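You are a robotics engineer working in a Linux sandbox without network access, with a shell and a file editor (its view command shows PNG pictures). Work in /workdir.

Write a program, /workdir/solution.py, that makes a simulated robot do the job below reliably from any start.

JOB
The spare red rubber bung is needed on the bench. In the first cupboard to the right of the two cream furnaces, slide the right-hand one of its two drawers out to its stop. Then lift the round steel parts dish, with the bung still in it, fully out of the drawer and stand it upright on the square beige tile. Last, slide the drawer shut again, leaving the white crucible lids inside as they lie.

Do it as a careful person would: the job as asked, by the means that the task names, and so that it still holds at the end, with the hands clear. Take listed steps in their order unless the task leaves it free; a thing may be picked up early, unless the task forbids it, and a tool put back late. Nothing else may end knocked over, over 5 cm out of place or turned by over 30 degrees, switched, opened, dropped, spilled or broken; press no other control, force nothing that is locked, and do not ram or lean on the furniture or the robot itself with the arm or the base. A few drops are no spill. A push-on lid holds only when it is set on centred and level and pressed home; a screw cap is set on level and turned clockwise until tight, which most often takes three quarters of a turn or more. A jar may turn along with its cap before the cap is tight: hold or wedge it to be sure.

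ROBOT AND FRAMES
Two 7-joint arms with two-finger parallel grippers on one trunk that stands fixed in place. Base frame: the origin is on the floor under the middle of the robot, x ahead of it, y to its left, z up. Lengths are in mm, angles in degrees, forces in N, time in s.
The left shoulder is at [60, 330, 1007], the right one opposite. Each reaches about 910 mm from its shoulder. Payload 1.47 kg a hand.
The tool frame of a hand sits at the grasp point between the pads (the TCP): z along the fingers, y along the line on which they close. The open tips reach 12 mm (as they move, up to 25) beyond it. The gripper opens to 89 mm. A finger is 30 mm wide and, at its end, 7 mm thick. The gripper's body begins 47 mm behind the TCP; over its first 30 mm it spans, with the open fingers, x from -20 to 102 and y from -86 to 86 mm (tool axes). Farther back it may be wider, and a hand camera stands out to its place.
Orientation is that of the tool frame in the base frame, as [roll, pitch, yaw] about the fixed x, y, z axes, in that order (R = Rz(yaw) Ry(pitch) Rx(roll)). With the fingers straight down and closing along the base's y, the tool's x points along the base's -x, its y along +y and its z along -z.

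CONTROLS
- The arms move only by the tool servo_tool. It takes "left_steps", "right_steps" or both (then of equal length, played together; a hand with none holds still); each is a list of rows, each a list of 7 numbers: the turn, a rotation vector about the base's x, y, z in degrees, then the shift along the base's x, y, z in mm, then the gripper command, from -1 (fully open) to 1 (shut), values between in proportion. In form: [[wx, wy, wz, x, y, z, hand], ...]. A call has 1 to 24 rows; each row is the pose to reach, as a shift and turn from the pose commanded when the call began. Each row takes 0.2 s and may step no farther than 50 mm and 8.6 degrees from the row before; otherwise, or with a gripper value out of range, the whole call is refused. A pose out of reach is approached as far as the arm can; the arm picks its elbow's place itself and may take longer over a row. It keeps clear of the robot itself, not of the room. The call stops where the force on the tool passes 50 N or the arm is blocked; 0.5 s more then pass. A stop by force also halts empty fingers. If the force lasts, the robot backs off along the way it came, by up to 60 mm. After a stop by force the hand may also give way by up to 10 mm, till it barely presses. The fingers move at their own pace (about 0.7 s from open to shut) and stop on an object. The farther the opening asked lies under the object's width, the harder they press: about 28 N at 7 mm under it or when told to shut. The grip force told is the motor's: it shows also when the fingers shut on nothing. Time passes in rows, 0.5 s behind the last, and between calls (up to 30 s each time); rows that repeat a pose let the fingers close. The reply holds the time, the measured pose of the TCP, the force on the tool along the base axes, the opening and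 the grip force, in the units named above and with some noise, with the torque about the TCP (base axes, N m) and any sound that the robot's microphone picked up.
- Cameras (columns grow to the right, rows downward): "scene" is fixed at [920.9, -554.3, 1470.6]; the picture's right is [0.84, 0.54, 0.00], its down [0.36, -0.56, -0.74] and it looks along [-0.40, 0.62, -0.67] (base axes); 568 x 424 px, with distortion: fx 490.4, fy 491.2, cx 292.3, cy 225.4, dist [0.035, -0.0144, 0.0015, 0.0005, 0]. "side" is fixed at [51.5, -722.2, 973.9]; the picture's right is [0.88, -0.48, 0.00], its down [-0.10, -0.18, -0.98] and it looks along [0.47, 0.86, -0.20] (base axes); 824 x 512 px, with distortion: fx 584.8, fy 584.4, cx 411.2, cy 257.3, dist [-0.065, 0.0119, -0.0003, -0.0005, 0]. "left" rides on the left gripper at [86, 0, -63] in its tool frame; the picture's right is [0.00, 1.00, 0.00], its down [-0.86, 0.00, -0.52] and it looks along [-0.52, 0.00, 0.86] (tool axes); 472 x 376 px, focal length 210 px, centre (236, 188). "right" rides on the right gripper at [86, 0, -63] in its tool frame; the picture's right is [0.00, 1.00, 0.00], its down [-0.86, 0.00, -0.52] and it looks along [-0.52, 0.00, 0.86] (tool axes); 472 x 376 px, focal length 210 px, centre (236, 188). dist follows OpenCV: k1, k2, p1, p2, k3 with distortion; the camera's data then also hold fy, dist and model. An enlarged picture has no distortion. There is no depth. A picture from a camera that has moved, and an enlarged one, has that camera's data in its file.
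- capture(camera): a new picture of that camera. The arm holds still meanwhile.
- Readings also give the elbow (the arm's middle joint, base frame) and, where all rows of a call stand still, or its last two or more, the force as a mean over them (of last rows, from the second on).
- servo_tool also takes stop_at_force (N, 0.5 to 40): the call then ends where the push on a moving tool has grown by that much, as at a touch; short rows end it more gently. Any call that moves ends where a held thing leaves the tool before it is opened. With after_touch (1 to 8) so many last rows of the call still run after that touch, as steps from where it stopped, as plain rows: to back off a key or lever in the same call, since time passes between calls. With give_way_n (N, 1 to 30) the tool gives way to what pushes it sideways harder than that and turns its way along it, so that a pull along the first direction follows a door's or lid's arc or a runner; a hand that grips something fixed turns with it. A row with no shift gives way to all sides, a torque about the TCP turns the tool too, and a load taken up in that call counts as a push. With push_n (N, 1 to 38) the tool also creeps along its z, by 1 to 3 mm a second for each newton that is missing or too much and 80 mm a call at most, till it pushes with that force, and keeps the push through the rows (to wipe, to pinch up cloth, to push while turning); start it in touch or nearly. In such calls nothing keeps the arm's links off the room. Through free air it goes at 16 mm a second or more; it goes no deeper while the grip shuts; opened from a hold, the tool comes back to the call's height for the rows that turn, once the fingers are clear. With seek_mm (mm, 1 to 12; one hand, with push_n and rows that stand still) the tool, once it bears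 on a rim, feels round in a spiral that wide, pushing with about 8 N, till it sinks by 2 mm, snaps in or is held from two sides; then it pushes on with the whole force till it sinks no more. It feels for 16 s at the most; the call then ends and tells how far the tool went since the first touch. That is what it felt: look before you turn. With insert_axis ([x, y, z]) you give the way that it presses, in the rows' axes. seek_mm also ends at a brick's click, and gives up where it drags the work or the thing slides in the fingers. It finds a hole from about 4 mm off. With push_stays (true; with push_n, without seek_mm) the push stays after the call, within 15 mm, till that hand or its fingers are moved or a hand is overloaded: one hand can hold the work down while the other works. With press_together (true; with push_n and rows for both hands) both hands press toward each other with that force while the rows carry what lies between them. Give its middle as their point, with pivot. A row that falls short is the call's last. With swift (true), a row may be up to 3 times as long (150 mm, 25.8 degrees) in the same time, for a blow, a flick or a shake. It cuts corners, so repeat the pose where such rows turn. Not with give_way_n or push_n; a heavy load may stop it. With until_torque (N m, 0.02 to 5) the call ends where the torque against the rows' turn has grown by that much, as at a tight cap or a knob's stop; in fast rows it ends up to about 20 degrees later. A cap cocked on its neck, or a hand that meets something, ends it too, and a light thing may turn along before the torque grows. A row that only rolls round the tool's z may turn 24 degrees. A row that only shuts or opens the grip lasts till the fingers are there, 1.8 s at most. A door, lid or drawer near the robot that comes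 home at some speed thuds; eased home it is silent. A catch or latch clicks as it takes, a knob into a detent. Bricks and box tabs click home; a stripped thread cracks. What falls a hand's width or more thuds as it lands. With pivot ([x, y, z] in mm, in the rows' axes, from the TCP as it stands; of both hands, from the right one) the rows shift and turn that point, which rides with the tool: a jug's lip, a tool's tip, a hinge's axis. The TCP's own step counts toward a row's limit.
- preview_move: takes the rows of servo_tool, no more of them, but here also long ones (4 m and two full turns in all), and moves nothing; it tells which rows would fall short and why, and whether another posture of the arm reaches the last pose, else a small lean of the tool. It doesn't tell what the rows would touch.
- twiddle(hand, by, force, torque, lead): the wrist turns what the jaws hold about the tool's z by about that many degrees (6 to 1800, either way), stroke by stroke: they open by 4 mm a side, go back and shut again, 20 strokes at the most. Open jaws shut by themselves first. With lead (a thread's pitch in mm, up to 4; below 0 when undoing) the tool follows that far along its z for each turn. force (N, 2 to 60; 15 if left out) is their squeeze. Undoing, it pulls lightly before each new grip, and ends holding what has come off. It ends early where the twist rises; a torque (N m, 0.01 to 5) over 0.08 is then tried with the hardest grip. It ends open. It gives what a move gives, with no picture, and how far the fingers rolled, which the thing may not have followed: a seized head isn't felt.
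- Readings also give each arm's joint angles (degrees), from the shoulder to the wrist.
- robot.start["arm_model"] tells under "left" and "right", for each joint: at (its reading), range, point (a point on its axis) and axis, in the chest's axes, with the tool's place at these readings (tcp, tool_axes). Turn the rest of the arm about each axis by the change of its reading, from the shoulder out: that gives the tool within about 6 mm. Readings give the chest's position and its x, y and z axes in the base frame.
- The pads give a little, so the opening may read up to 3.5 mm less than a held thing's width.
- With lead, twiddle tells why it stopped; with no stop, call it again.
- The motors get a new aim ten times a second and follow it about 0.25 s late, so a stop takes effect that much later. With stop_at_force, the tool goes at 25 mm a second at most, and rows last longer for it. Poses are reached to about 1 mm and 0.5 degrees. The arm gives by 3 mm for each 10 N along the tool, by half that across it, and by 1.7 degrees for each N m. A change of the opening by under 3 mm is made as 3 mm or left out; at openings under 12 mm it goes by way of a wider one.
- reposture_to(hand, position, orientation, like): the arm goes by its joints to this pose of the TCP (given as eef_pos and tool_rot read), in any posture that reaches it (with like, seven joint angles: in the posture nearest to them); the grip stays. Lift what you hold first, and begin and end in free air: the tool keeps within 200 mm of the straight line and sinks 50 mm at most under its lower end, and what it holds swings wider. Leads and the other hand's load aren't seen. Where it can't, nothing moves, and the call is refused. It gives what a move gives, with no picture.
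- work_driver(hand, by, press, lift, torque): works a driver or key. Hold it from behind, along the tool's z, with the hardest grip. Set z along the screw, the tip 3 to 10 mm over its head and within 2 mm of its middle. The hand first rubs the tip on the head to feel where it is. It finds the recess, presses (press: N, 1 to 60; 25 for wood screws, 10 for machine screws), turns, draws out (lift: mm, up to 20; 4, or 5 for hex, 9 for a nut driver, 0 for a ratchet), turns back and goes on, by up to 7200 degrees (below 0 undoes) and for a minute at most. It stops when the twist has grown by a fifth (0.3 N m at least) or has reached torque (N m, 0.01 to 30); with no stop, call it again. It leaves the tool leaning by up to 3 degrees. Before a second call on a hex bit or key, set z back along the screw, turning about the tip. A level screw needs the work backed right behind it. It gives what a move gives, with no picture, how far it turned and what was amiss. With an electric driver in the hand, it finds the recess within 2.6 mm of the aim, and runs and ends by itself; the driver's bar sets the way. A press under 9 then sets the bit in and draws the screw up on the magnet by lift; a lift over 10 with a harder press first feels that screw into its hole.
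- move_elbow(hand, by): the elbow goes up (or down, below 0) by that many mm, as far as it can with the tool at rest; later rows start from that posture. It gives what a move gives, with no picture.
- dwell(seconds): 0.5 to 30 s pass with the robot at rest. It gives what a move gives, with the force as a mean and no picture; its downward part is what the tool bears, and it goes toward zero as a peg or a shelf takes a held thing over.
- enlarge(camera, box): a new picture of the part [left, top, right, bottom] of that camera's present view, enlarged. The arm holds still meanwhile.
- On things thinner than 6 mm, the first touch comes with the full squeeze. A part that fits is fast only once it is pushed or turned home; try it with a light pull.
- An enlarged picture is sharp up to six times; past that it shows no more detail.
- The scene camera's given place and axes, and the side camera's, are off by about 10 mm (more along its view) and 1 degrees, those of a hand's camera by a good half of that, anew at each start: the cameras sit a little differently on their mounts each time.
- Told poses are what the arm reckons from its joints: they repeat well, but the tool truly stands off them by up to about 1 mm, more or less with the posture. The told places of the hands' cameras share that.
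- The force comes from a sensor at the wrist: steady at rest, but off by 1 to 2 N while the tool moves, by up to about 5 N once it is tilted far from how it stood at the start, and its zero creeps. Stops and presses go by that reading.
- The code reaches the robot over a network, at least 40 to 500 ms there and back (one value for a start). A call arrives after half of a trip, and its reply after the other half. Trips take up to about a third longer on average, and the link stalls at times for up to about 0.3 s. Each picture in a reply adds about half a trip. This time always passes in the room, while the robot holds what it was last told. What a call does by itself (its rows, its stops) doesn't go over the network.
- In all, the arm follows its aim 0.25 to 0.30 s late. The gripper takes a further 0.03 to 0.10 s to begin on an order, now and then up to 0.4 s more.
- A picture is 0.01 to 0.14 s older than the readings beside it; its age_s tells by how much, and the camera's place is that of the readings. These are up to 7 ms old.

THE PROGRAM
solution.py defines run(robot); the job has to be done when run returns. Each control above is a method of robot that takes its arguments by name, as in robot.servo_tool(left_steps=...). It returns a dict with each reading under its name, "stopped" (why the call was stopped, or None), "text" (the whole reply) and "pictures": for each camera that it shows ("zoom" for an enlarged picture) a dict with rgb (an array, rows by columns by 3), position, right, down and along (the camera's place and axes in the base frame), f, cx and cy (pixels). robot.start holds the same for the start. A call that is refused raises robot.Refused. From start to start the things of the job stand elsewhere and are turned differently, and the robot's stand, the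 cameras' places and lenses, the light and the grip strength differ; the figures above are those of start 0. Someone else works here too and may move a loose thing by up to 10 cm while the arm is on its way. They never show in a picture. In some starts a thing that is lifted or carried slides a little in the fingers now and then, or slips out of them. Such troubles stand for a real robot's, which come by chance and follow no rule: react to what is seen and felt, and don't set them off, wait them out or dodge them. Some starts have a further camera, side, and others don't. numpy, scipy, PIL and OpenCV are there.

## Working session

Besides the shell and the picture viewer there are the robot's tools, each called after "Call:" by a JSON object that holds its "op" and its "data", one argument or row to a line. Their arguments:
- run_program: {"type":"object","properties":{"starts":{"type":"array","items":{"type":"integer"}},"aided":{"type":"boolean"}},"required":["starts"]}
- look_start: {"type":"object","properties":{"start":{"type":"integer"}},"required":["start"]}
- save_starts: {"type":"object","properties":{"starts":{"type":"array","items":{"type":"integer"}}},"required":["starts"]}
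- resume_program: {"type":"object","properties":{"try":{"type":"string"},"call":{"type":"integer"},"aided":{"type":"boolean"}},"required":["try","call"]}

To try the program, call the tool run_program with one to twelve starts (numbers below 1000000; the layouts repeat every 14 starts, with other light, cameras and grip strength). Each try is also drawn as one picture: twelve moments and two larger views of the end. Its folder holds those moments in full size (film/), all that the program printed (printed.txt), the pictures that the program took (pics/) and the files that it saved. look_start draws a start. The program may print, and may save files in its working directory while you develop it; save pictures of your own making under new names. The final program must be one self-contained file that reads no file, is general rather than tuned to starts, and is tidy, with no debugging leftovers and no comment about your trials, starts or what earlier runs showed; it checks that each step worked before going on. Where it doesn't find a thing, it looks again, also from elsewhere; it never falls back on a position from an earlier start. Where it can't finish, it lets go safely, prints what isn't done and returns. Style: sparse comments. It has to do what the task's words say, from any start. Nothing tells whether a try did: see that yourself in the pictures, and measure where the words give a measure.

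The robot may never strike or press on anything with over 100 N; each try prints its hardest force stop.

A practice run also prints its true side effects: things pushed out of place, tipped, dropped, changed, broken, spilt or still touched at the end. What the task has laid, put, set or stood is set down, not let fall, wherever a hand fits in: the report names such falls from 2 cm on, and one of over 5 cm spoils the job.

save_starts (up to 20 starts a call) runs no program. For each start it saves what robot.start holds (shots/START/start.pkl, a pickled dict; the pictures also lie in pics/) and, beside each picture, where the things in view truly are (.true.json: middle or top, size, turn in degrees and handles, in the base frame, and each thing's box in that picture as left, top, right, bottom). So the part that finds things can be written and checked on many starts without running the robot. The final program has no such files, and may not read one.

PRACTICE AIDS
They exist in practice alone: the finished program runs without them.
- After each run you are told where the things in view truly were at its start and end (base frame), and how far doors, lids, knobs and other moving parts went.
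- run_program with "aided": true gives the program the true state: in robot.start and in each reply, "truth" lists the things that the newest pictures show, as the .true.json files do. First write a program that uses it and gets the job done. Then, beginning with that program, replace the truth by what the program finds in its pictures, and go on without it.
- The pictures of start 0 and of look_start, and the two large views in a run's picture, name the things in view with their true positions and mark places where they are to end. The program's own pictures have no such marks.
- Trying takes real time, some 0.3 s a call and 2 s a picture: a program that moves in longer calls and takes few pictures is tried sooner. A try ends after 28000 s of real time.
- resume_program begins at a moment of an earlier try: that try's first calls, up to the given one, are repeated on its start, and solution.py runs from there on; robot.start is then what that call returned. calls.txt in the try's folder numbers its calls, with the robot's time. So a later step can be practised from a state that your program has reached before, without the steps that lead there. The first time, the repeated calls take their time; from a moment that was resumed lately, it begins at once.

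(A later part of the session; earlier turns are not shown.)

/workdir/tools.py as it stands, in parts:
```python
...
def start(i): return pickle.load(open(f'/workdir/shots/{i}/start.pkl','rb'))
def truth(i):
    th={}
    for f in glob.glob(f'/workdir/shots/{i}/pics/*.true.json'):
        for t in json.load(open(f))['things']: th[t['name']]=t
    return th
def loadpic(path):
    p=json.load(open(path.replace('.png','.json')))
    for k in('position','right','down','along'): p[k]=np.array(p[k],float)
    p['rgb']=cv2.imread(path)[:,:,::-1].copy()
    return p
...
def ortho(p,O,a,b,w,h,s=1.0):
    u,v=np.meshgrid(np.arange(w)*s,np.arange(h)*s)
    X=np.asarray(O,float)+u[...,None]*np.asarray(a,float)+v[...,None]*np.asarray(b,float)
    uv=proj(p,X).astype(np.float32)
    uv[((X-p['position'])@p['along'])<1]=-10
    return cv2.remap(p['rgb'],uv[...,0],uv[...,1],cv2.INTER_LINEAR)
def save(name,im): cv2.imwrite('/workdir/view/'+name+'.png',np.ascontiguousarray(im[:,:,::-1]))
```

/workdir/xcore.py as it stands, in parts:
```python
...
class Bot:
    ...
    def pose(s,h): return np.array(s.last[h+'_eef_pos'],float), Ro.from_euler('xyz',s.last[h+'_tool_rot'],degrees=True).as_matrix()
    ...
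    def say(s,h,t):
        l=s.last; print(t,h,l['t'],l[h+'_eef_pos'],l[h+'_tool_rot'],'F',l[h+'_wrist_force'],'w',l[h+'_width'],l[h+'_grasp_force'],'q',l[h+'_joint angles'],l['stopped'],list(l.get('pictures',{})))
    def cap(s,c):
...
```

View /workdir/view/a.png

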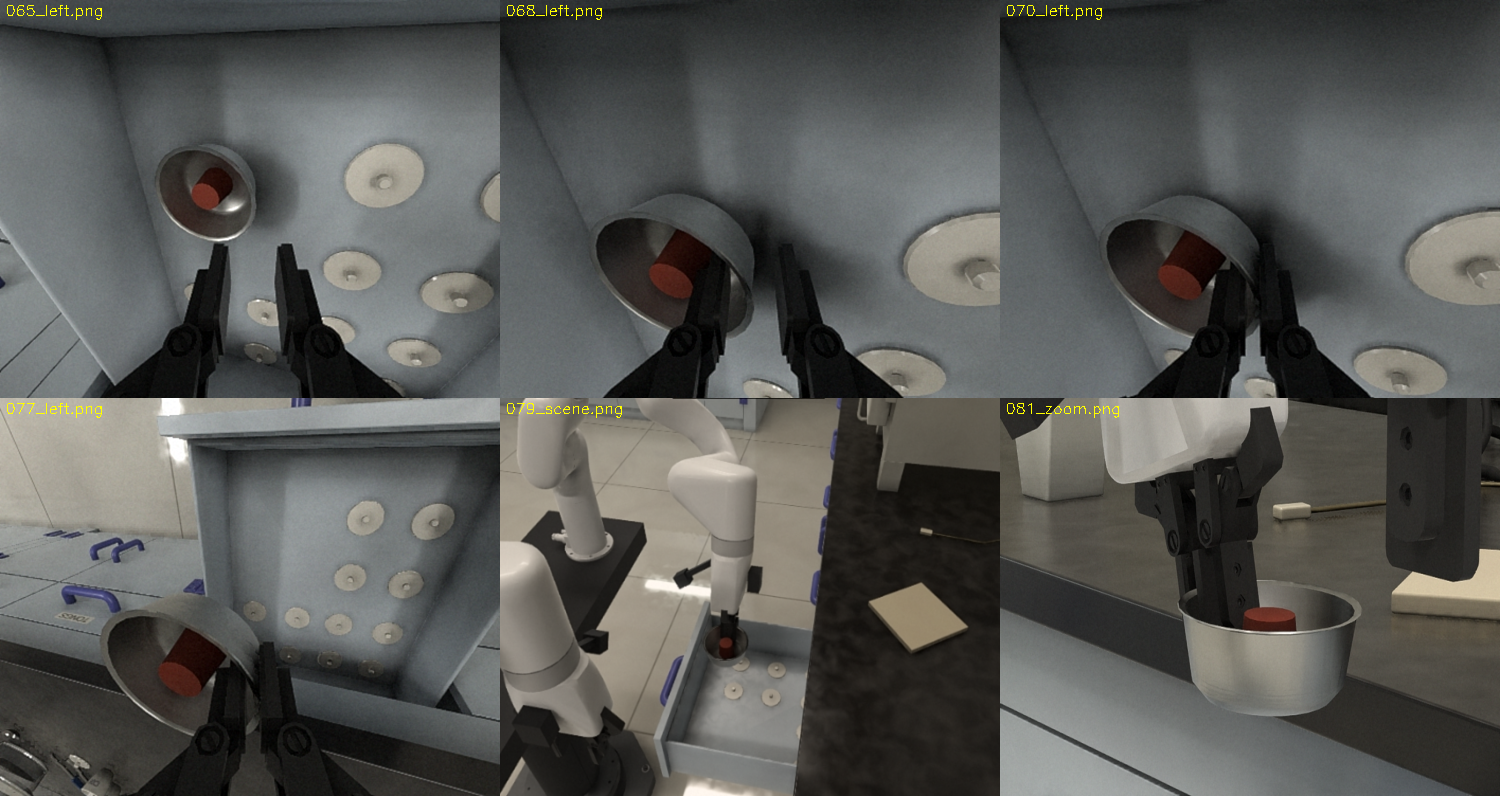

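```bash
cd /workdir; cat > /tmp/k.py <<'E'
import sys; sys.path.insert(0,'/workdir')
from tools import *
import re
s=start(13)
class Chain:
    def __init__(s,m,chest):
        s.at=np.array(m['at']); s.lim=np.array(m['range']); s.pt=np.array(m['point'])+chest
        s.ax=np.array(m['axis']); s.ax/=np.linalg.norm(s.ax,axis=1)[:,None]
        s.tcp=np.array(m['tcp'])+chest; s.R=Ro.from_matrix(np.array(m['tool_axes']).T).as_matrix()
    def fk(s,q):
        R=np.eye(3); t=np.zeros(3); P=[];A=[]
        for j in range(7):
            P.append(R@s.pt[j]+t); A.append(R@s.ax[j])
            Rj=Ro.from_rotvec(s.ax[j]*(q[j]-s.at[j]),degrees=True).as_matrix()
            t=t+R@(s.pt[j]-Rj@s.pt[j]); R=R@Rj
        return R@s.tcp+t,R@s.R,np.array(P),np.array(A)
    def track(s,q,p1,R1,W=np.ones(7)):
        p0,R0,_,_=s.fk(q); w=Ro.from_matrix(R1@R0.T).as_rotvec()
        for f in list(np.linspace(0,1,40)[1:])+[1,1]:
            p,R,P,A=s.fk(q)
            e=np.r_[(p0+(p1-p0)*f-p)/1000,Ro.from_matrix(Ro.from_rotvec(w*f).as_matrix()@R0@R.T).as_rotvec()]
            J=np.vstack([np.cross(A,p-P).T/1000,A.T])*W
            q=q+np.degrees(W*(J.T@np.linalg.solve(J@J.T+1e-6*np.eye(6),e)))
        return q
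C={h:Chain(s['arm_model'][h],np.array(s['chest position'])) for h in('left','right')}
for h in C:
    p,R,P,A=C[h].fk(np.zeros(7)); print(h,p,R,P,A,sep='\n')
last={h:np.array(s[h+'_joint angles']) for h in C}
for f in ['002_start13','003_start13']:
  for l in open(f'/workdir/runs/{f}/printed.txt'):
    m=re.match(r'(go|hand) (\w+) \S+ (\[.*?\]) (\[.*?\]).* q (\[.*?\])',l)
    if not m: continue
    h=m[2]; p=np.array(eval(m[3])); R=Ro.from_euler('xyz',eval(m[4]),degrees=True).as_matrix(); q=np.array(eval(m[5]))
    qp=C[h].track(last[h],p,R); last[h]=q
    print(h,'fk err',np.round(C[h].fk(q)[0]-p,1),'pred-act',np.round(qp-q),'elbow',np.round(C[h].fk(qp)[2][3]-C[h].fk(q)[2][3]))
E
python3 /tmp/k.py
```

```text
left
[ -41.26  330.18 1889.34]
[[-1. -0. -0.]
 [ 0. -1. -0.]
 [-0. -0.  1.]]
[[  59.9   330.2  1007.1 ]
 [  59.9   330.2  1007.1 ]
 [  59.89  330.22 1300.13]
 [ 112.38  330.23 1300.1 ]
 [  34.86  330.22 1642.55]
 [  34.86  330.22 1642.55]
 [ -41.22  330.19 1739.54]]
[[ 0.  0. -1.]
 [-0.  1.  0.]
 [-0. -0. -1.]
 [-0.  1.  0.]
 [-0.  0. -1.]
 [ 0.  1.  0.]
 [ 0.  0. -1.]]
right
[ -41.11 -329.78 1889.24]
[[-1. -0. -0.]
 [ 0. -1.  0.]
 [-0.  0.  1.]]
[[  59.9  -329.8  1007.1 ]
 [  59.9  -329.8  1007.1 ]
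 [  59.83 -329.8  1300.12]
 [ 112.41 -329.78 1300.06]
 [  34.94 -329.73 1642.51]
 [  34.94 -329.73 1642.51]
 [ -41.08 -329.8  1739.44]]
[[ 0.  0.  1.]
 [ 0.  1.  0.]
 [-0.  0.  1.]
 [ 0.  1. -0.]
 [-0.  0.  1.]
 [ 0.  1. -0.]
 [-0.  0.  1.]]
left fk err [-0.1  0.8 -0.4] pred-act [ 0. -0.  0. -0.  0. -0.  0.] elbow [-0.  0. -0.]
right fk err [ 0.1 -0.1  0.3] pred-act [ 1.  0. -1. -0.  0. -1.  0.] elbow [-2.  3. -0.]
right fk err [-0.3  0.3  0. ] pred-act [-1. -0.  1.  0. -1.  1. -0.] elbow [ 2. -2. -0.]
right fk err [-0.6 -0.  -0.4] pred-act [-0.  0. -0. -0. -0. -0.  0.] elbow [ 0. -0. -0.]
right fk err [-0.   0.1  0.1] pred-act [-0.  0.  0. -0. -0. -0.  0.] elbow [ 0. -0. -0.]
right fk err [-0.4  0.6  0.4] pred-act [-0.  0.  0. -0. -0. -0. -0.] elbow [ 0. -0. -0.]
right fk err [-0.5  0.7  0.4] pred-act [-0.  0.  0. -0. -0.  0. -0.] elbow [ 0. -0. -0.]
right fk err [-0.5  0.1 -0.2] pred-act [-0. -0.  0. -0. -0.  0.  0.] elbow [ 0. -1.  0.]
right fk err [0.5 0.2 0.8] pred-act [-0.  0.  0.  0. -0. -0. -0.] elbow [ 0. -0. -0.]
right fk err [ 0.5 -0.   0.8] pred-act [ 0.  0. -0. -0. -0. -0.  0.] elbow [-0.  1. -0.]
right fk err [-0.2  0.1 -0. ] pred-act [ 0.  0. -0. -0.  0. -0.  0.] elbow [-1.  1. -0.]
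left fk err [0.1 0.7 0.1] pred-act [ 1.  0. -2. -0.  1.  0. -1.] elbow [-1. -3. -1.]
right fk err [ 0.5 -0.1  0.3] pred-act [ 1.  0. -1. -0.  0. -0.  0.] elbow [-2.  1. -0.]
right fk err [-1.   0.2 -0.2] pred-act [-0.  0. -0. -0. -0.  0.  0.] elbow [ 0. -0. -0.]
left fk err [-0.4  1.1 -0.4] pred-act [-0.  0.  0. -0. -0.  0.  0.] elbow [ 1.  0. -0.]
left fk err [-0.3  0.9 -0.1] pred-act [ 0.  0. -0. -0.  0. -0. -0.] elbow [-0. -1. -0.]
left fk err [-0.4 -0.2  0.4] pred-act [-1. -0.  1. -0. -2. -0.  1.] elbow [2. 2. 0.]
left fk err [0.  0.4 0.2] pred-act [ 1.  0. -1. -0.  1.  0. -1.] elbow [-1. -2. -0.]
left fk err [0.4 0.2 0.6] pred-act [ 53. -45. -57.   7. 104. -39. -62.] elbow [ -47. -212.  178.]
```

```bash
cd /workdir; cat > /tmp/a.py <<'E'
import sys; sys.path.insert(0,'/workdir')
from tools import *
p=loadpic('runs/002_start13/pics/028_left.png'); H=np.array([682,64,0.])
out=[]
for z in (598,646,676,788):
    im=ortho(p,H+[-260,-250,z],[0,1,0],[1,0,0],625,450,0.8)
    im=(255*(im/255.)**0.7).astype(np.uint8)
    for x in range(-250,101,50): v=int((x+260)/.8); cv2.line(im,(0,v),(625,v),(255,255,0) if x in(0,-200) else (0,130,0),1)
    for y in range(-250,251,50): u=int((y+250)/.8); cv2.line(im,(u,0),(u,450),(255,255,0) if y==0 else (0,130,0),1)
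    cv2.putText(im,str(z),(5,25),0,0.8,(255,0,0),2); out.append(im)
save('a',np.vstack([np.hstack(out[:2]),np.hstack(out[2:])]))
out=[]
for i in (1,2,9,10):
    s=start(i); p=s['pictures']['side']; d=truth(i)['right furnace right drawer']; H=np.array(d['handles'][0]); H[2]=0; n=-np.array(d['axis']); n/=np.linalg.norm(n); t=np.cross([0,0,1],n)
    im=ortho(p,H+t*590-n*100+[0,0,1500],n,[0,0,-1],450,400,2)
    for x in range(-100,801,100): u=(x+100)//2; cv2.line(im,(u,0),(u,400),(255,255,0) if x==0 else (0,130,0),1)
    for z in range(700,1501,100): v=(1500-z)//2; cv2.line(im,(0,v),(450,v),(255,255,0) if z==1000 else (0,130,0),1)
    out.append(im)
save('b',np.hstack(out))
E
python3 /tmp/a.py
```

```text
(no output)
```

View /workdir/view/a.png

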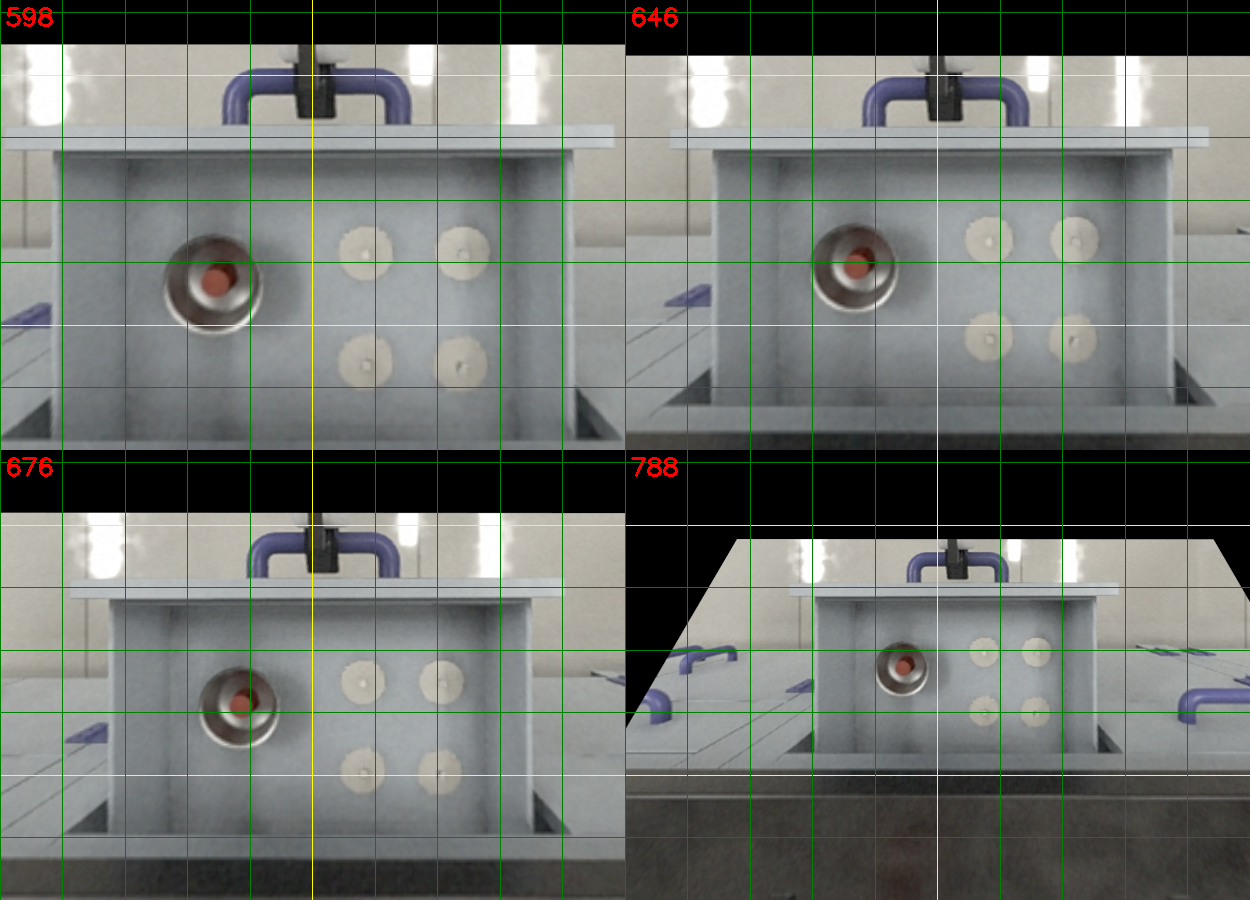

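View /workdir/view/b.png

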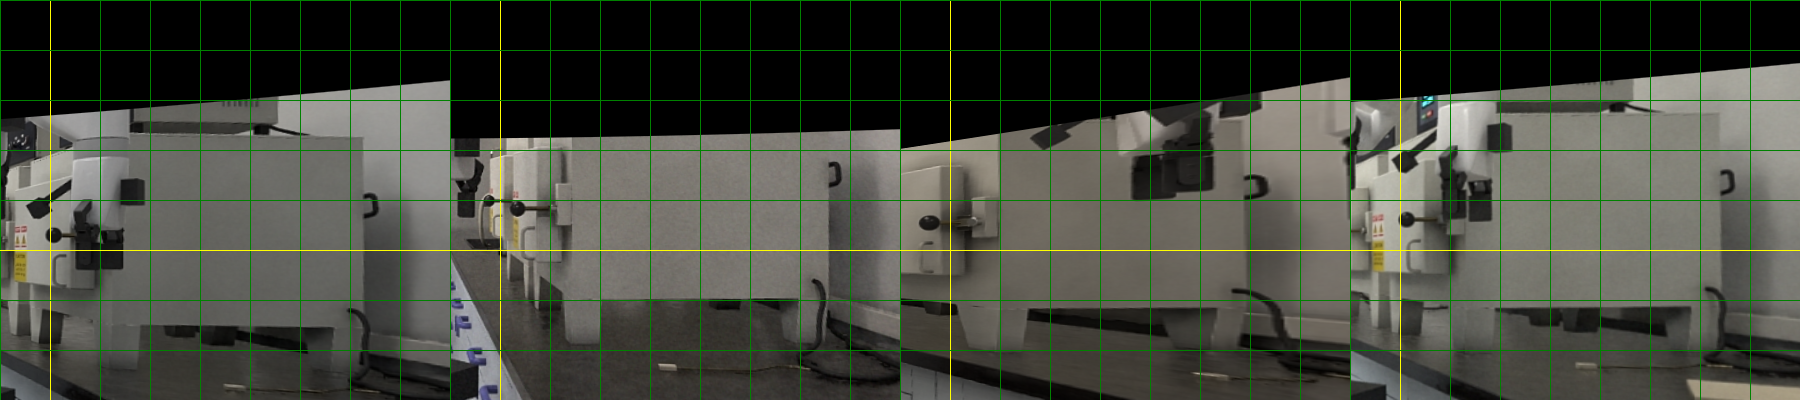

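```bash
mkdir -p /workdir/src; cd /workdir/src; cat > a_head.py <<'E'
"""Open the drawer, stand the dish with the bung on the tile, shut the drawer.

Lengths are in mm and angles in degrees. The bench frame has its origin under the
handle of the shut drawer, n into the bench, t to the left and z up.
"""
import itertools

import cv2
import numpy as np
from scipy import ndimage
from scipy.optimize import least_squares
from scipy.spatial.transform import Rotation

HANDS = ("left", "right")
UP = np.array([0.0, 0.0, 1.0])
FULL_OPENING = 89.0

# Sizes of the furniture and of the things.
BENCH_Z, SLAB_Z, EDGE_N = 788.0, 750.0, 15.0
BAR_Z, BAR_RADIUS, BAR_HALF = 598.0, 11.0, 64.0
FRONT_N, FRONT_THICK, FRONT_TOP, FRONT_HALF = 42.0, 18.0, 676.0, 197.0
FLOOR_Z, WALL_TOP, INNER_HALF, TRAVEL = 537.0, 646.0, 174.0, 360.0
TILE_SIDE, TILE_Z = 150.0, 800.0
DISH_RADIUS, DISH_HEIGHT, DISH_SLOPE = 42.0, 34.0, 13.0
BUNG_RADIUS, BUNG_TOP = 14.0, 30.0

# The robot's plate keeps a hand from following the handle all the way, so beyond
# this much the drawer is slid by the top edge of its front.
HANDOVER = 160.0


class Failure(Exception):
    pass


def unit(v):
    v = np.asarray(v, float)
    return v / np.linalg.norm(v)


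def turn(axis, degrees):
    return Rotation.from_rotvec(unit(axis) * degrees, degrees=True).as_matrix()


def heading(degrees):
    return turn(UP, degrees)[:, 0]


def azimuth(v):
    return np.degrees(np.arctan2(v[1], v[0]))


def tool_axes(z, y):
    return np.column_stack([np.cross(y, z), y, z])


def level(point, z):
    return np.array([point[0], point[1], z])


def apart(a, b):
    return float(np.hypot(a[0] - b[0], a[1] - b[1]))


class Bench:
    def __init__(self, origin, facing):
        self.origin = level(origin, 0.0)
        self.facing = facing
        self.axes = turn(UP, facing)
        self.n, self.t = self.axes[:, 0], self.axes[:, 1]

    def at(self, n, t, z):
        return self.origin + self.axes @ [n, t, z]

    def local(self, points):
        return (points - self.origin) @ self.axes


E
cat > b_plan.py <<'E'
# ---------------------------------------------------------------- arm model

HAND_BALLS = np.array([  # x, y, z, radius in the tool frame; the first two follow the fingers
    [0, 22, -45, 22], [0, -22, -45, 22], [0, 32, -70, 26], [0, -32, -70, 26],
    [0, 22, -112, 38], [0, -22, -112, 38], [0, 0, -160, 42], [0, 0, -205, 42], [0, 0, -247, 46],
    [86, 0, -63, 24], [58, 0, -105, 16], [-55, 0, -105, 36]], float)
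ARM_RADII = [85, 95, 70, 62, 55, 58, 52]
ROBOT_BOXES = np.array([
    [[-130, -460, 680], [160, 460, 740]], [[-120, -30, 740], [-70, 30, 1800]],
    [[-90, -90, 0], [90, 90, 680]], [[0, 270, 740], [120, 390, 1010]],
    [[0, -390, 740], [120, -270, 1010]]], float)


def box_distance(points, boxes):
    lo, hi = boxes[:, 0], boxes[:, 1]
    d = np.maximum(lo - points[..., None, :], points[..., None, :] - hi)
    return (np.linalg.norm(np.maximum(d, 0), axis=-1) + np.minimum(d.max(-1), 0)).min(-1)


class Chain:
    """Kinematics of one arm, for many postures at once."""

    def __init__(self, start, hand):
        model = start["arm_model"][hand]
        chest, axes = np.array(start["chest position"]), np.array(start["chest axes"])
        self.at, self.range = np.array(model["at"]), np.array(model["range"])
        self.points = chest + np.array(model["point"]) @ axes
        self.axes = np.array([unit(a) for a in np.array(model["axis"]) @ axes])
        self.tcp = chest + np.array(model["tcp"]) @ axes
        self.tool = Rotation.from_matrix((np.array(model["tool_axes"]) @ axes).T).as_matrix()
        self.shoulder = self.points[0]

    def forward(self, q):
        rot, shift = np.tile(np.eye(3), (len(q), 1, 1)), np.zeros((len(q), 3))
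        points, axes = [], []
        for j in range(7):
            points.append(rot @ self.points[j] + shift)
            axes.append(rot @ self.axes[j])
            angle = np.radians(q[:, j] - self.at[j])
            rot = rot @ Rotation.from_rotvec(np.outer(angle, self.axes[j])).as_matrix()
            shift = points[-1] - rot @ self.points[j]
        return rot @ self.tcp + shift, rot @ self.tool, np.stack(points, 1), np.stack(axes, 1)

    def step(self, q, position, rot):
        """The least joint motion toward a pose, which is how the servo moves."""
        tcp, tool, points, axes = self.forward(q)
        twist = Rotation.from_matrix(rot @ tool.transpose(0, 2, 1)).as_rotvec()
        error = np.hstack([(position - tcp) / 1000, twist])
        jac = np.concatenate([np.cross(axes, tcp[:, None] - points) / 1000, axes], 2)
        gram = jac.transpose(0, 2, 1) @ jac + 1e-4 * np.eye(6)
        move = (jac @ np.linalg.solve(gram, error[..., None]))[..., 0]
        return q + np.clip(np.degrees(move), -30, 30)

    def balls(self, q, opening):
        """Centres and radii of balls that cover the arm and the hand."""
        tcp, tool, points, axes = self.forward(q)
        shoulder, elbow, wrist = points[:, 0], points[:, 3], points[:, 4]
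        knee = wrist + axes[:, 4] * np.sum((elbow - wrist) * axes[:, 4], 1, keepdims=True)
        arm = [(shoulder + elbow) / 2, elbow, knee, (2 * knee + wrist) / 3,
               (knee + 2 * wrist) / 3, wrist, (wrist + points[:, 6]) / 2]
        local = HAND_BALLS[:, :3].copy()
        local[:2, 1] += [opening / 2, -opening / 2]
        hand = tcp[:, None] + local @ tool.transpose(0, 2, 1)
        return np.concatenate([np.stack(arm, 1), hand], 1), np.r_[ARM_RADII, HAND_BALLS[:, 3]]


class Room:
    """What the arms have to keep clear of."""

    def __init__(self, bench, furnace_t):
        self.bench, self.furnace_t = bench, furnace_t

    def boxes(self, out):
        far, front, back = 3000.0, FRONT_N - out, FRONT_N + FRONT_THICK - out
        return np.array([
            [[FRONT_N, -far, 0], [far, far, SLAB_Z]],
            [[EDGE_N, -far, SLAB_Z], [far, far, BENCH_Z + 12]],
            [[-BAR_RADIUS, 300, 0], [far, far, BAR_Z + BAR_RADIUS]],
            [[-BAR_RADIUS, -far, 0], [far, -300, BAR_Z + BAR_RADIUS]],
            [[95, self.furnace_t - 10, 0], [far, far, 1600]],
            [[20, self.furnace_t + 20, 0], [far, far, 1200]],
            [[260, -far, 0], [far, -260, 880]],
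            [[690, -far, 0], [far, far, far]],
            [[front, -FRONT_HALF, 515], [back, FRONT_HALF, FRONT_TOP]],
            [[front, -INNER_HALF, 515], [far, INNER_HALF, FLOOR_Z + 13]],
            [[front, INNER_HALF, 515], [far, INNER_HALF + 10, WALL_TOP]],
            [[front, -INNER_HALF - 10, 515], [far, -INNER_HALF, WALL_TOP]],
            [[front, -INNER_HALF, 515], [back + 10, INNER_HALF, WALL_TOP]]])

    def clearance(self, centres, radii, out, other):
        room = box_distance(self.bench.local(centres), self.boxes(out)) - radii
        body = box_distance(centres[:, 2:], ROBOT_BOXES) - radii[2:]
        gaps = np.linalg.norm(centres[:, :, None] - other[0], axis=-1) - other[1]
        arms = gaps.min(-1) - radii - 10
        room[:, len(ARM_RADII):] += 10
        return np.minimum(room.min(1), np.minimum(body.min(1), arms.min(1)))


class Route:
    """A candidate list of poses (position, rotation) with a cost and what it stands for."""

    def __init__(self, poses, cost=0.0, **details):
        self.poses, self.cost = poses, cost
        self.__dict__.update(details)


def rehearse(chain, q0, routes, room, other, opening, outs):
    """The cost of each route (infinite if it fails) when followed from the posture q0.

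    outs tells how far the drawer is out at the start and at each pose.
    """
    count = len(routes)
    q, alive = np.tile(q0, (count, 1)), np.arange(count)
    gap, margin, jerk, effort = (np.full(count, v) for v in (1e3, 1e3, 0.0, 0.0))
    least_gap = min(10.0, room.clearance(*chain.balls(q[:1], opening), outs[0], other)[0] - 3)
    first_margin = np.minimum(q0 - chain.range[:, 0], chain.range[:, 1] - q0)
    credit = np.maximum(0, 25 - first_margin)
    for leg in range(len(routes[0].poses)):
        p1 = np.array([routes[i].poses[leg][0] for i in alive])
        r1 = np.array([routes[i].poses[leg][1] for i in alive])
        qa = q[alive]
        p0, r0 = chain.forward(qa)[:2]
        twist = Rotation.from_matrix(r1 @ r0.transpose(0, 2, 1)).as_rotvec()
        steps = int(max(np.linalg.norm(p1 - p0, axis=1).max() / 35,
                        np.degrees(np.linalg.norm(twist, axis=1).max()) / 10)) + 1
        for part in np.arange(1, steps + 1) / steps:
            p = p0 + (p1 - p0) * part
            r = Rotation.from_rotvec(twist * part).as_matrix() @ r0
            before, qa = qa, chain.step(chain.step(qa, p, r), p, r)
            out = outs[leg] + (outs[leg + 1] - outs[leg]) * part
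            centres, radii = chain.balls(qa, opening)
            gap[alive] = np.minimum(gap[alive], room.clearance(centres, radii, out, other))
            to_limit = np.minimum(qa - chain.range[:, 0], chain.range[:, 1] - qa)
            to_limit[:, 3] = np.minimum(to_limit[:, 3], qa[:, 3] - 22)  # the stretched elbow
            margin[alive] = np.minimum(margin[alive], (to_limit + credit * (leg < 2)).min(1))
            jerk[alive] = np.maximum(jerk[alive], np.abs(qa - before).max(1))
            effort[alive] += np.linalg.norm(qa - before, axis=1)
        q[alive] = qa
        reached = np.linalg.norm(chain.forward(qa)[0] - p1, axis=1) < 2
        alive = alive[reached & (gap[alive] > least_gap) & (margin[alive] > 10) & (jerk[alive] < 30)]
        if not len(alive):
            break
    cost = np.full(count, np.inf)
    total = (np.maximum(0, 45 - gap) ** 2 / 30 + np.maximum(0, 30 - margin) ** 2 / 12
             + np.maximum(0, jerk - 14) + effort / 60 + [r.cost for r in routes])
    cost[alive] = total[alive]
    for i in alive:
        routes[i].gap, routes[i].margin, routes[i].q = gap[i], margin[i], q[i]
    return cost


E
cat > /workdir/offl.py <<'E'
import sys,time; sys.path.insert(0,'/workdir')
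from tools import start,truth
exec(open('/workdir/src/a_head.py').read()+open('/workdir/src/b_plan.py').read())
np.set_printoptions(precision=0,suppress=True,linewidth=170)
def setup(i):
    s=start(i); th=truth(i); d=th['right furnace right drawer']
    bench=Bench(d['handles'][0],azimuth(-np.array(d['axis'])))
    return s,bench,Room(bench,600),{h:Chain(s,h) for h in HANDS},{h:np.array(s[h+'_joint angles']) for h in HANDS},np.array(th['cooling tile']['centre'])
def transit(pose,target,z,spin):
    p,R=pose
    a=level(p,max(p[2],z)); b=level(target[0],max(z,target[0][2]))
    return [(a,R@turn(UP,spin)),(b,target[1])]
def pinch(az,lean,side):
    o=heading(az); z0=-UP*np.cos(np.radians(DISH_SLOPE))-o*np.sin(np.radians(DISH_SLOPE))
    nrm=o*np.cos(np.radians(DISH_SLOPE))-UP*np.sin(np.radians(DISH_SLOPE))
    R=turn(nrm,lean)@tool_axes(z0,nrm*side)
    depth=25*np.cos(np.radians(lean))+15*abs(np.sin(np.radians(lean)))
    return o*(DISH_RADIUS-3)+UP*DISH_HEIGHT+z0*(23-depth),R
if __name__=='__main__':
  for i in [0,1,3,5,6,10,11,12,13]:
    s,bench,room,ch,q,tile=setup(i); print('== layout',i)
    other=(np.array([[0,0,5000.]]),np.array([1.]))
    for h in HANDS:
        t0=time.time()
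        p,R=ch[h].forward(q[h][None])[:2]; pose=(p[0],R[0])
        routes=[]
        for a,b,side,spin in itertools.product((45,55),(-40,-20,0,20,40),(1,-1),(0,100,-100)):
            d=turn(bench.t,a)@bench.n; y=np.cross(d,bench.t)*side; z=turn(y*side,b)@d; R=tool_axes(z,y); H=bench.at(0,0,BAR_Z)
            look=(H-110*z,R); end=H-bench.n*HANDOVER
            routes.append(Route(transit(pose,(look[0]-bench.n*60,R),880,spin)+[look,(H,R),(end,R),(end-50*z,R)],abs(b)/8,a=a,b=b,side=side,spin=spin))
        c=rehearse(ch[h],q[h],routes,room,other,42,[0,0,0,0,0,HANDOVER,HANDOVER]); k=np.argmin(c); r=routes[k]
        if np.isfinite(c[k]): print(h,'handle n',np.isfinite(c).sum(),'cost %.0f'%c[k],r.a,r.b,r.side,r.spin,'gap %.0f margin %.0f'%(r.gap,r.margin),r.q); q1=r.q; pose1=r.poses[-1]
        else: print(h,'handle none'); q1=q[h]; pose1=pose
        routes=[]
        for t,b,side,spin in itertools.product((-120,-60,0,60,120),(-30,0,30),(1,-1),(0,100,-100)):
            R=turn(bench.n,b)@tool_axes(-UP,bench.n*side); P=bench.at(51-HANDOVER,t,678); E=bench.at(51-TRAVEL-5,t,678)
            routes.append(Route(transit(pose1,(P,R),780,spin)+[(P,R),(E,R),(E+UP*80,R)],abs(b)/8+abs(t)/40,t=t,b=b,side=side,spin=spin))
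        c=rehearse(ch[h],q1,routes,room,other,45,[HANDOVER]*4+[TRAVEL]*2); k=np.argmin(c); r=routes[k]
        if np.isfinite(c[k]): print(h,'front n',np.isfinite(c).sum(),'cost %.0f'%c[k],r.t,r.b,r.side,r.spin,'gap %.0f margin %.0f'%(r.gap,r.margin),r.q); q1=r.q; pose1=r.poses[-1]
        else: print(h,'front none')
        if apart(tile,ch[h].shoulder)>930: continue
        for dn,dt in [(169,-89),(169,89),(169,0),(260,-89),(260,89)]:
            D=bench.at(dn-TRAVEL,dt,FLOOR_Z); T=level(tile,TILE_Z); back=azimuth(ch[h].shoulder-T)
            routes=[]
            for lean,side,az,daz,spin in itertools.product((0,25,-25,45,-45),(1,-1),range(0,360,30),(0,),(0,100,-100)):
                g,R=pinch(az,lean,side)
                if lean and R[2,0]<0: continue
                v=(g-247*R[:,2]); rot=back-azimuth(v)+daz; Z=turn(UP,rot); g2,R2=Z@g,Z@R
                routes.append(Route(transit(pose1,(D+g,R),860,spin)+[(D+g,R),(level(D+g,880),R),(T+g2+UP*46,R2),(T+g2,R2)],abs(lean)/5,lean=lean,side=side,az=az,spin=spin))
            c=rehearse(ch[h],q1,routes,room,other,25,[TRAVEL]*7); k=np.argmin(c); r=routes[k]
            if np.isfinite(c[k]): print('   ',h,'dish',dn,dt,'n',np.isfinite(c).sum(),'cost %.0f'%c[k],r.lean,r.side,(r.az-bench.facing)%360//1,r.spin,'gap %.0f margin %.0f'%(r.gap,r.margin),r.q)
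            else: print('   ',h,'dish',dn,dt,'none')
        print('    time %.1f'%(time.time()-t0))
E
cd /workdir; python3 offl.py
```

```text
== layout 0
left handle n 23 cost 11 45 0 -1 -100 gap 31 margin 35 [ 62.  73.  -8.  65. -41.  62.  40.]
left front n 29 cost 3 0 0 -1 0 gap 44 margin 45 [ 46.  48.  12.  84. -11.  50.  16.]
    left dish 169 -89 n 37 cost 4 0 -1 45.0 0 gap 47 margin 39 [  6.  49. -19.  73.  19.  48.  80.]
    left dish 169 89 n 20 cost 7 0 1 285.0 -100 gap 43 margin 49 [-11.  48.   7.  73.  -6.  47. -87.]
    left dish 169 0 n 44 cost 4 0 -1 45.0 0 gap 47 margin 48 [  6.  49. -19.  73.  19.  48.  80.]
    left dish 260 -89 n 39 cost 5 0 -1 135.0 -100 gap 47 margin 39 [  7.  49. -19.  73.  19.  48.  80.]
    left dish 260 89 n 26 cost 6 0 1 225.0 0 gap 41 margin 49 [-11.  48.   7.  73.  -7.  47. -86.]
    time 2.3
right handle n 13 cost 16 45 0 -1 100 gap 31 margin 24 [ 53.  49. -27. 127. 149.  45. -60.]
right front n 27 cost 6 0 0 -1 0 gap 44 margin 27 [ 78.  19. -53. 144.  32.  29.  42.]
== layout 1
left handle n 22 cost 11 45 0 -1 -100 gap 31 margin 35 [ 61.  73.  -6.  65. -44.  63.  41.]
left front n 29 cost 3 0 0 -1 0 gap 44 margin 45 [ 44.  48.  15.  84. -14.  50.  18.]
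    left dish 169 -89 n 11 cost 22 -45 -1 345.0 0 gap 35 margin 24 [ 11.  73. -22.  47.  18.  17.  26.]
    left dish 169 89 none
    left dish 169 0 n 2 cost 37 -45 -1 345.0 100 gap 23 margin 24 [ 14.  75. -30.  46.  31.  19.  20.]
    left dish 260 -89 n 10 cost 22 -45 -1 45.0 0 gap 35 margin 24 [ -0.  71.   0.  46. -23.  18.  47.]
    left dish 260 89 n 10 cost 26 45 1 285.0 -100 gap 35 margin 23 [-10.  76.  31.  45. -33.  19. -18.]
    time 2.3
right handle n 11 cost 17 45 20 -1 100 gap 30 margin 41 [ 46.  56. -33. 120. 120.  65. -43.]
right front n 33 cost 4 0 0 -1 0 gap 44 margin 40 [ 93.  31. -67. 141.  52.  38.  29.]
== layout 3
left handle n 4 cost 17 45 20 -1 100 gap 29 margin 26 [ -5.  44.  26. 145. -95.  67.  76.]
left front n 6 cost 28 -120 0 -1 100 gap 44 margin 19 [-21.  -2.  50. 162.   4.  20. -20.]
    left dish 169 -89 n 15 cost 9 0 -1 45.0 0 gap 47 margin 25 [-40.  37.   2.  91.  -2.  39.  91.]
    left dish 169 89 n 6 cost 23 -25 -1 315.0 100 gap 32 margin 24 [-11.  40. -32. 101.  30.  19.  24.]
    left dish 169 0 n 21 cost 10 0 -1 15.0 0 gap 47 margin 25 [-33.  37.  -7.  91.   6.  39.  86.]
    left dish 260 -89 n 13 cost 16 0 1 135.0 0 gap 47 margin 20 [-43.  37.   6.  91.  -6.  39. -87.]
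    left dish 260 89 n 4 cost 25 0 1 255.0 -100 gap 32 margin 25 [-66.  44.  36.  89. -34.  45. -70.]
    time 2.0
right handle none
right front none
== layout 5
left handle n 19 cost 13 45 0 -1 -100 gap 31 margin 36 [  36.   42.    8.  131. -129.   44.   77.]
left front n 30 cost 5 0 0 -1 0 gap 44 margin 32 [  7.  10.  36. 149. -14.  24. -34.]
    left dish 169 -89 n 38 cost 6 0 -1 60.0 0 gap 47 margin 32 [19. 43.  4. 80. -4. 43. 92.]
    left dish 169 89 n 22 cost 7 0 1 300.0 -100 gap 47 margin 32 [ -9.  54.  47.  78. -46.  53. -67.]
    left dish 169 0 n 50 cost 6 0 -1 30.0 0 gap 47 margin 32 [21. 43.  0. 80. -0. 43. 90.]
    left dish 260 -89 n 47 cost 6 0 1 120.0 0 gap 47 margin 32 [  8.  45.  20.  80. -19.  45. -79.]
    left dish 260 89 n 25 cost 7 0 1 240.0 0 gap 47 margin 32 [ -6.  51.  41.  78. -40.  51. -69.]
    time 2.2
right handle n 12 cost 12 45 0 1 0 gap 31 margin 33 [ 97.  66. -47. 111. -79.   2.  67.]
right front n 42 cost 5 0 0 -1 100 gap 44 margin 40 [ 80.  23. -22. 128.  16.  32. 135.]
    right dish 169 -89 n 19 cost 7 0 -1 60.0 0 gap 47 margin 33 [ 26.  56.   6.  59.  -6.  53. -88.]
    right dish 169 89 n 21 cost 6 0 1 300.0 -100 gap 47 margin 32 [ 44.  59. -28.  58.  28.  56.  78.]
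    right dish 169 0 n 31 cost 7 0 1 300.0 -100 gap 47 margin 32 [ 45.  59. -30.  57.  30.  56.  78.]
    right dish 260 -89 n 33 cost 6 0 -1 120.0 -100 gap 47 margin 33 [ 27.  56.   4.  59.  -4.  53. -88.]
    right dish 260 89 n 34 cost 4 0 1 210.0 0 gap 47 margin 33 [ 40.  57. -19.  58.  19.  54.  82.]
    time 1.8
== layout 6
left handle none
left front none
right handle n 5 cost 16 45 -20 1 -100 gap 29 margin 31 [-13.  50.  36. 140. -96.  75.  73.]
right front n 6 cost 11 120 0 1 0 gap 44 margin 27 [-50.  15.  73. 154. -34.  25.   9.]
    right dish 169 -89 n 12 cost 17 25 1 75.0 0 gap 41 margin 26 [-48.  31.  27. 110. -53.  21.  82.]
    right dish 169 89 n 33 cost 9 0 -1 315.0 -100 gap 47 margin 27 [-70.  52.  65. 100. -61.  53. -55.]
    right dish 169 0 n 42 cost 10 0 1 15.0 0 gap 47 margin 26 [-48.  34.  33. 103. -29.  38. 109.]
    right dish 260 -89 n 5 cost 25 -25 -1 75.0 100 gap 36 margin 26 [-76.  57.  68. 108. -77.  37.   3.]
    right dish 260 89 n 29 cost 8 0 -1 255.0 -100 gap 47 margin 27 [-68.  50.  62. 100. -58.  51. -56.]
    time 2.1
== layout 10
left handle n 26 cost 11 45 0 1 -100 gap 31 margin 29 [  67.   58.  -10.   97.  -47.   51. -126.]
left front n 10 cost 4 0 0 -1 -100 gap 44 margin 56 [ 78.  33. -22. 112.  19.  39.  -1.]
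    left dish 169 -89 n 33 cost 4 0 -1 45.0 0 gap 47 margin 54 [ 34.  42. -53. 103.  48.  44.  60.]
    left dish 169 89 n 25 cost 8 0 1 285.0 0 gap 43 margin 56 [  14.   31.  -27.  105.   23.   35. -105.]
    left dish 169 0 n 47 cost 5 0 -1 15.0 0 gap 47 margin 57 [ 35.  42. -53. 103.  48.  44.  60.]
    left dish 260 -89 n 51 cost 5 0 1 135.0 0 gap 47 margin 54 [  17.   32.  -30.  105.   26.   36. -107.]
    left dish 260 89 n 36 cost 6 0 1 225.0 0 gap 47 margin 56 [  17.   32.  -30.  105.   26.   36. -107.]
    time 2.2
right handle n 14 cost 17 45 20 -1 100 gap 29 margin 44 [ 33.  45.  -8. 126. 127.  47. -58.]
right front n 41 cost 5 0 0 1 0 gap 44 margin 30 [  54.    7.  -18.  151.    6.   22. -104.]
== layout 11
left handle n 18 cost 13 45 0 -1 -100 gap 31 margin 35 [  28.   47.   21.  125. -123.   50.   67.]
left front n 28 cost 5 0 0 -1 0 gap 44 margin 41 [ -1.  20.  49. 140. -32.  30. -16.]
    left dish 169 -89 n 34 cost 20 -45 -1 0.0 0 gap 35 margin 35 [ 27.  66. -25.  63.  31.  10.  15.]
    left dish 169 89 n 6 cost 25 45 1 330.0 -100 gap 35 margin 30 [-12.  74.  47.  59. -66.  20.   1.]
    left dish 169 0 n 35 cost 20 -45 -1 0.0 0 gap 35 margin 40 [ 29.  67. -29.  62.  38.  12.  11.]
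    left dish 260 -89 n 32 cost 19 45 1 150.0 0 gap 35 margin 34 [ 11.  62.   7.  64.  17.   9. -47.]
    left dish 260 89 n 11 cost 21 45 1 270.0 -100 gap 35 margin 37 [-12.  74.  46.  59. -65.  20.   1.]
    time 2.4
right handle n 11 cost 12 45 0 1 100 gap 31 margin 35 [  54.   46.   -2.  119. -114.   36.   72.]
right front n 34 cost 5 0 0 1 0 gap 44 margin 44 [ 24.  18.  27. 137. -17.  28. -24.]
== layout 12
left handle n 15 cost 18 45 0 -1 -100 gap 31 margin 34 [  68.   42.  -15.  134. -124.   34.   92.]
left front n 36 cost 7 0 0 1 100 gap 41 margin 30 [  86.   29.  -44.  127. -145.  -36.  -74.]
    left dish 169 -89 n 4 cost 43 25 1 150.0 -100 gap 16 margin 26 [ 35.  71. -69.  58. -96. -64. 100.]
    left dish 169 89 none
    left dish 169 0 n 4 cost 43 25 1 150.0 -100 gap 16 margin 26 [ 35.  71. -68.  58. -97. -64. 100.]
    left dish 260 -89 n 8 cost 25 25 1 180.0 -100 gap 26 margin 26 [ 35.  71. -69.  58. -96. -64. 100.]
    left dish 260 89 n 3 cost 17 25 1 240.0 -100 gap 47 margin 28 [  34.   69.  -64.   58. -100.  -62.  101.]
    time 1.6
right handle n 13 cost 12 45 0 1 100 gap 31 margin 43 [  48.   48.   14.  118. -107.   48.   66.]
right front n 27 cost 5 0 0 1 0 gap 41 margin 48 [ 20.  24.  41. 133. -30.  32.  -6.]
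    right dish 169 -89 n 7 cost 26 -45 -1 30.0 100 gap 35 margin 33 [ 14.  73.  43.  59. -60.  18.  -1.]
    right dish 169 89 n 12 cost 19 45 1 0.0 0 gap 35 margin 32 [ 50.  65. -23.  63.  25.  10.  18.]
    right dish 169 0 n 16 cost 20 45 1 0.0 0 gap 35 margin 39 [ 53.  67. -28.  62.  36.  12.  12.]
    right dish 260 -89 n 8 cost 21 -45 -1 90.0 100 gap 35 margin 37 [ 15.  72.  42.  59. -59.  18.  -1.]
    right dish 260 89 n 23 cost 19 45 1 330.0 0 gap 35 margin 31 [ 49.  65. -21.  63.  20.   9.  21.]
    time 2.1
== layout 13
left handle n 16 cost 13 45 0 -1 -100 gap 31 margin 34 [  22.   46.   16.  124. -132.   45.   68.]
left front n 28 cost 5 0 0 -1 0 gap 44 margin 40 [ -7.  18.  44. 141. -28.  28. -29.]
    left dish 169 -89 n 14 cost 19 -45 -1 0.0 0 gap 35 margin 35 [ 23.  69. -27.  57.  31.  14.  16.]
    left dish 169 89 n 4 cost 24 45 1 330.0 -100 gap 35 margin 31 [-12.  77.  48.  53. -63.  22.  -3.]
    left dish 169 0 n 15 cost 20 -45 -1 0.0 0 gap 35 margin 34 [ 24.  70. -29.  56.  35.  14.  14.]
    left dish 260 -89 n 14 cost 19 45 1 150.0 0 gap 35 margin 36 [ 10.  65.   4.  58.  20.  12. -47.]
    left dish 260 89 n 6 cost 21 45 1 270.0 -100 gap 35 margin 31 [-12.  76.  46.  53. -61.  21.  -4.]
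    time 2.3
right handle n 12 cost 12 45 0 1 0 gap 31 margin 33 [  62.   54.  -13.  105. -101.   26.   63.]
right front n 35 cost 5 0 0 1 0 gap 44 margin 55 [ 29.  28.  23. 121. -19.  35. -25.]
```

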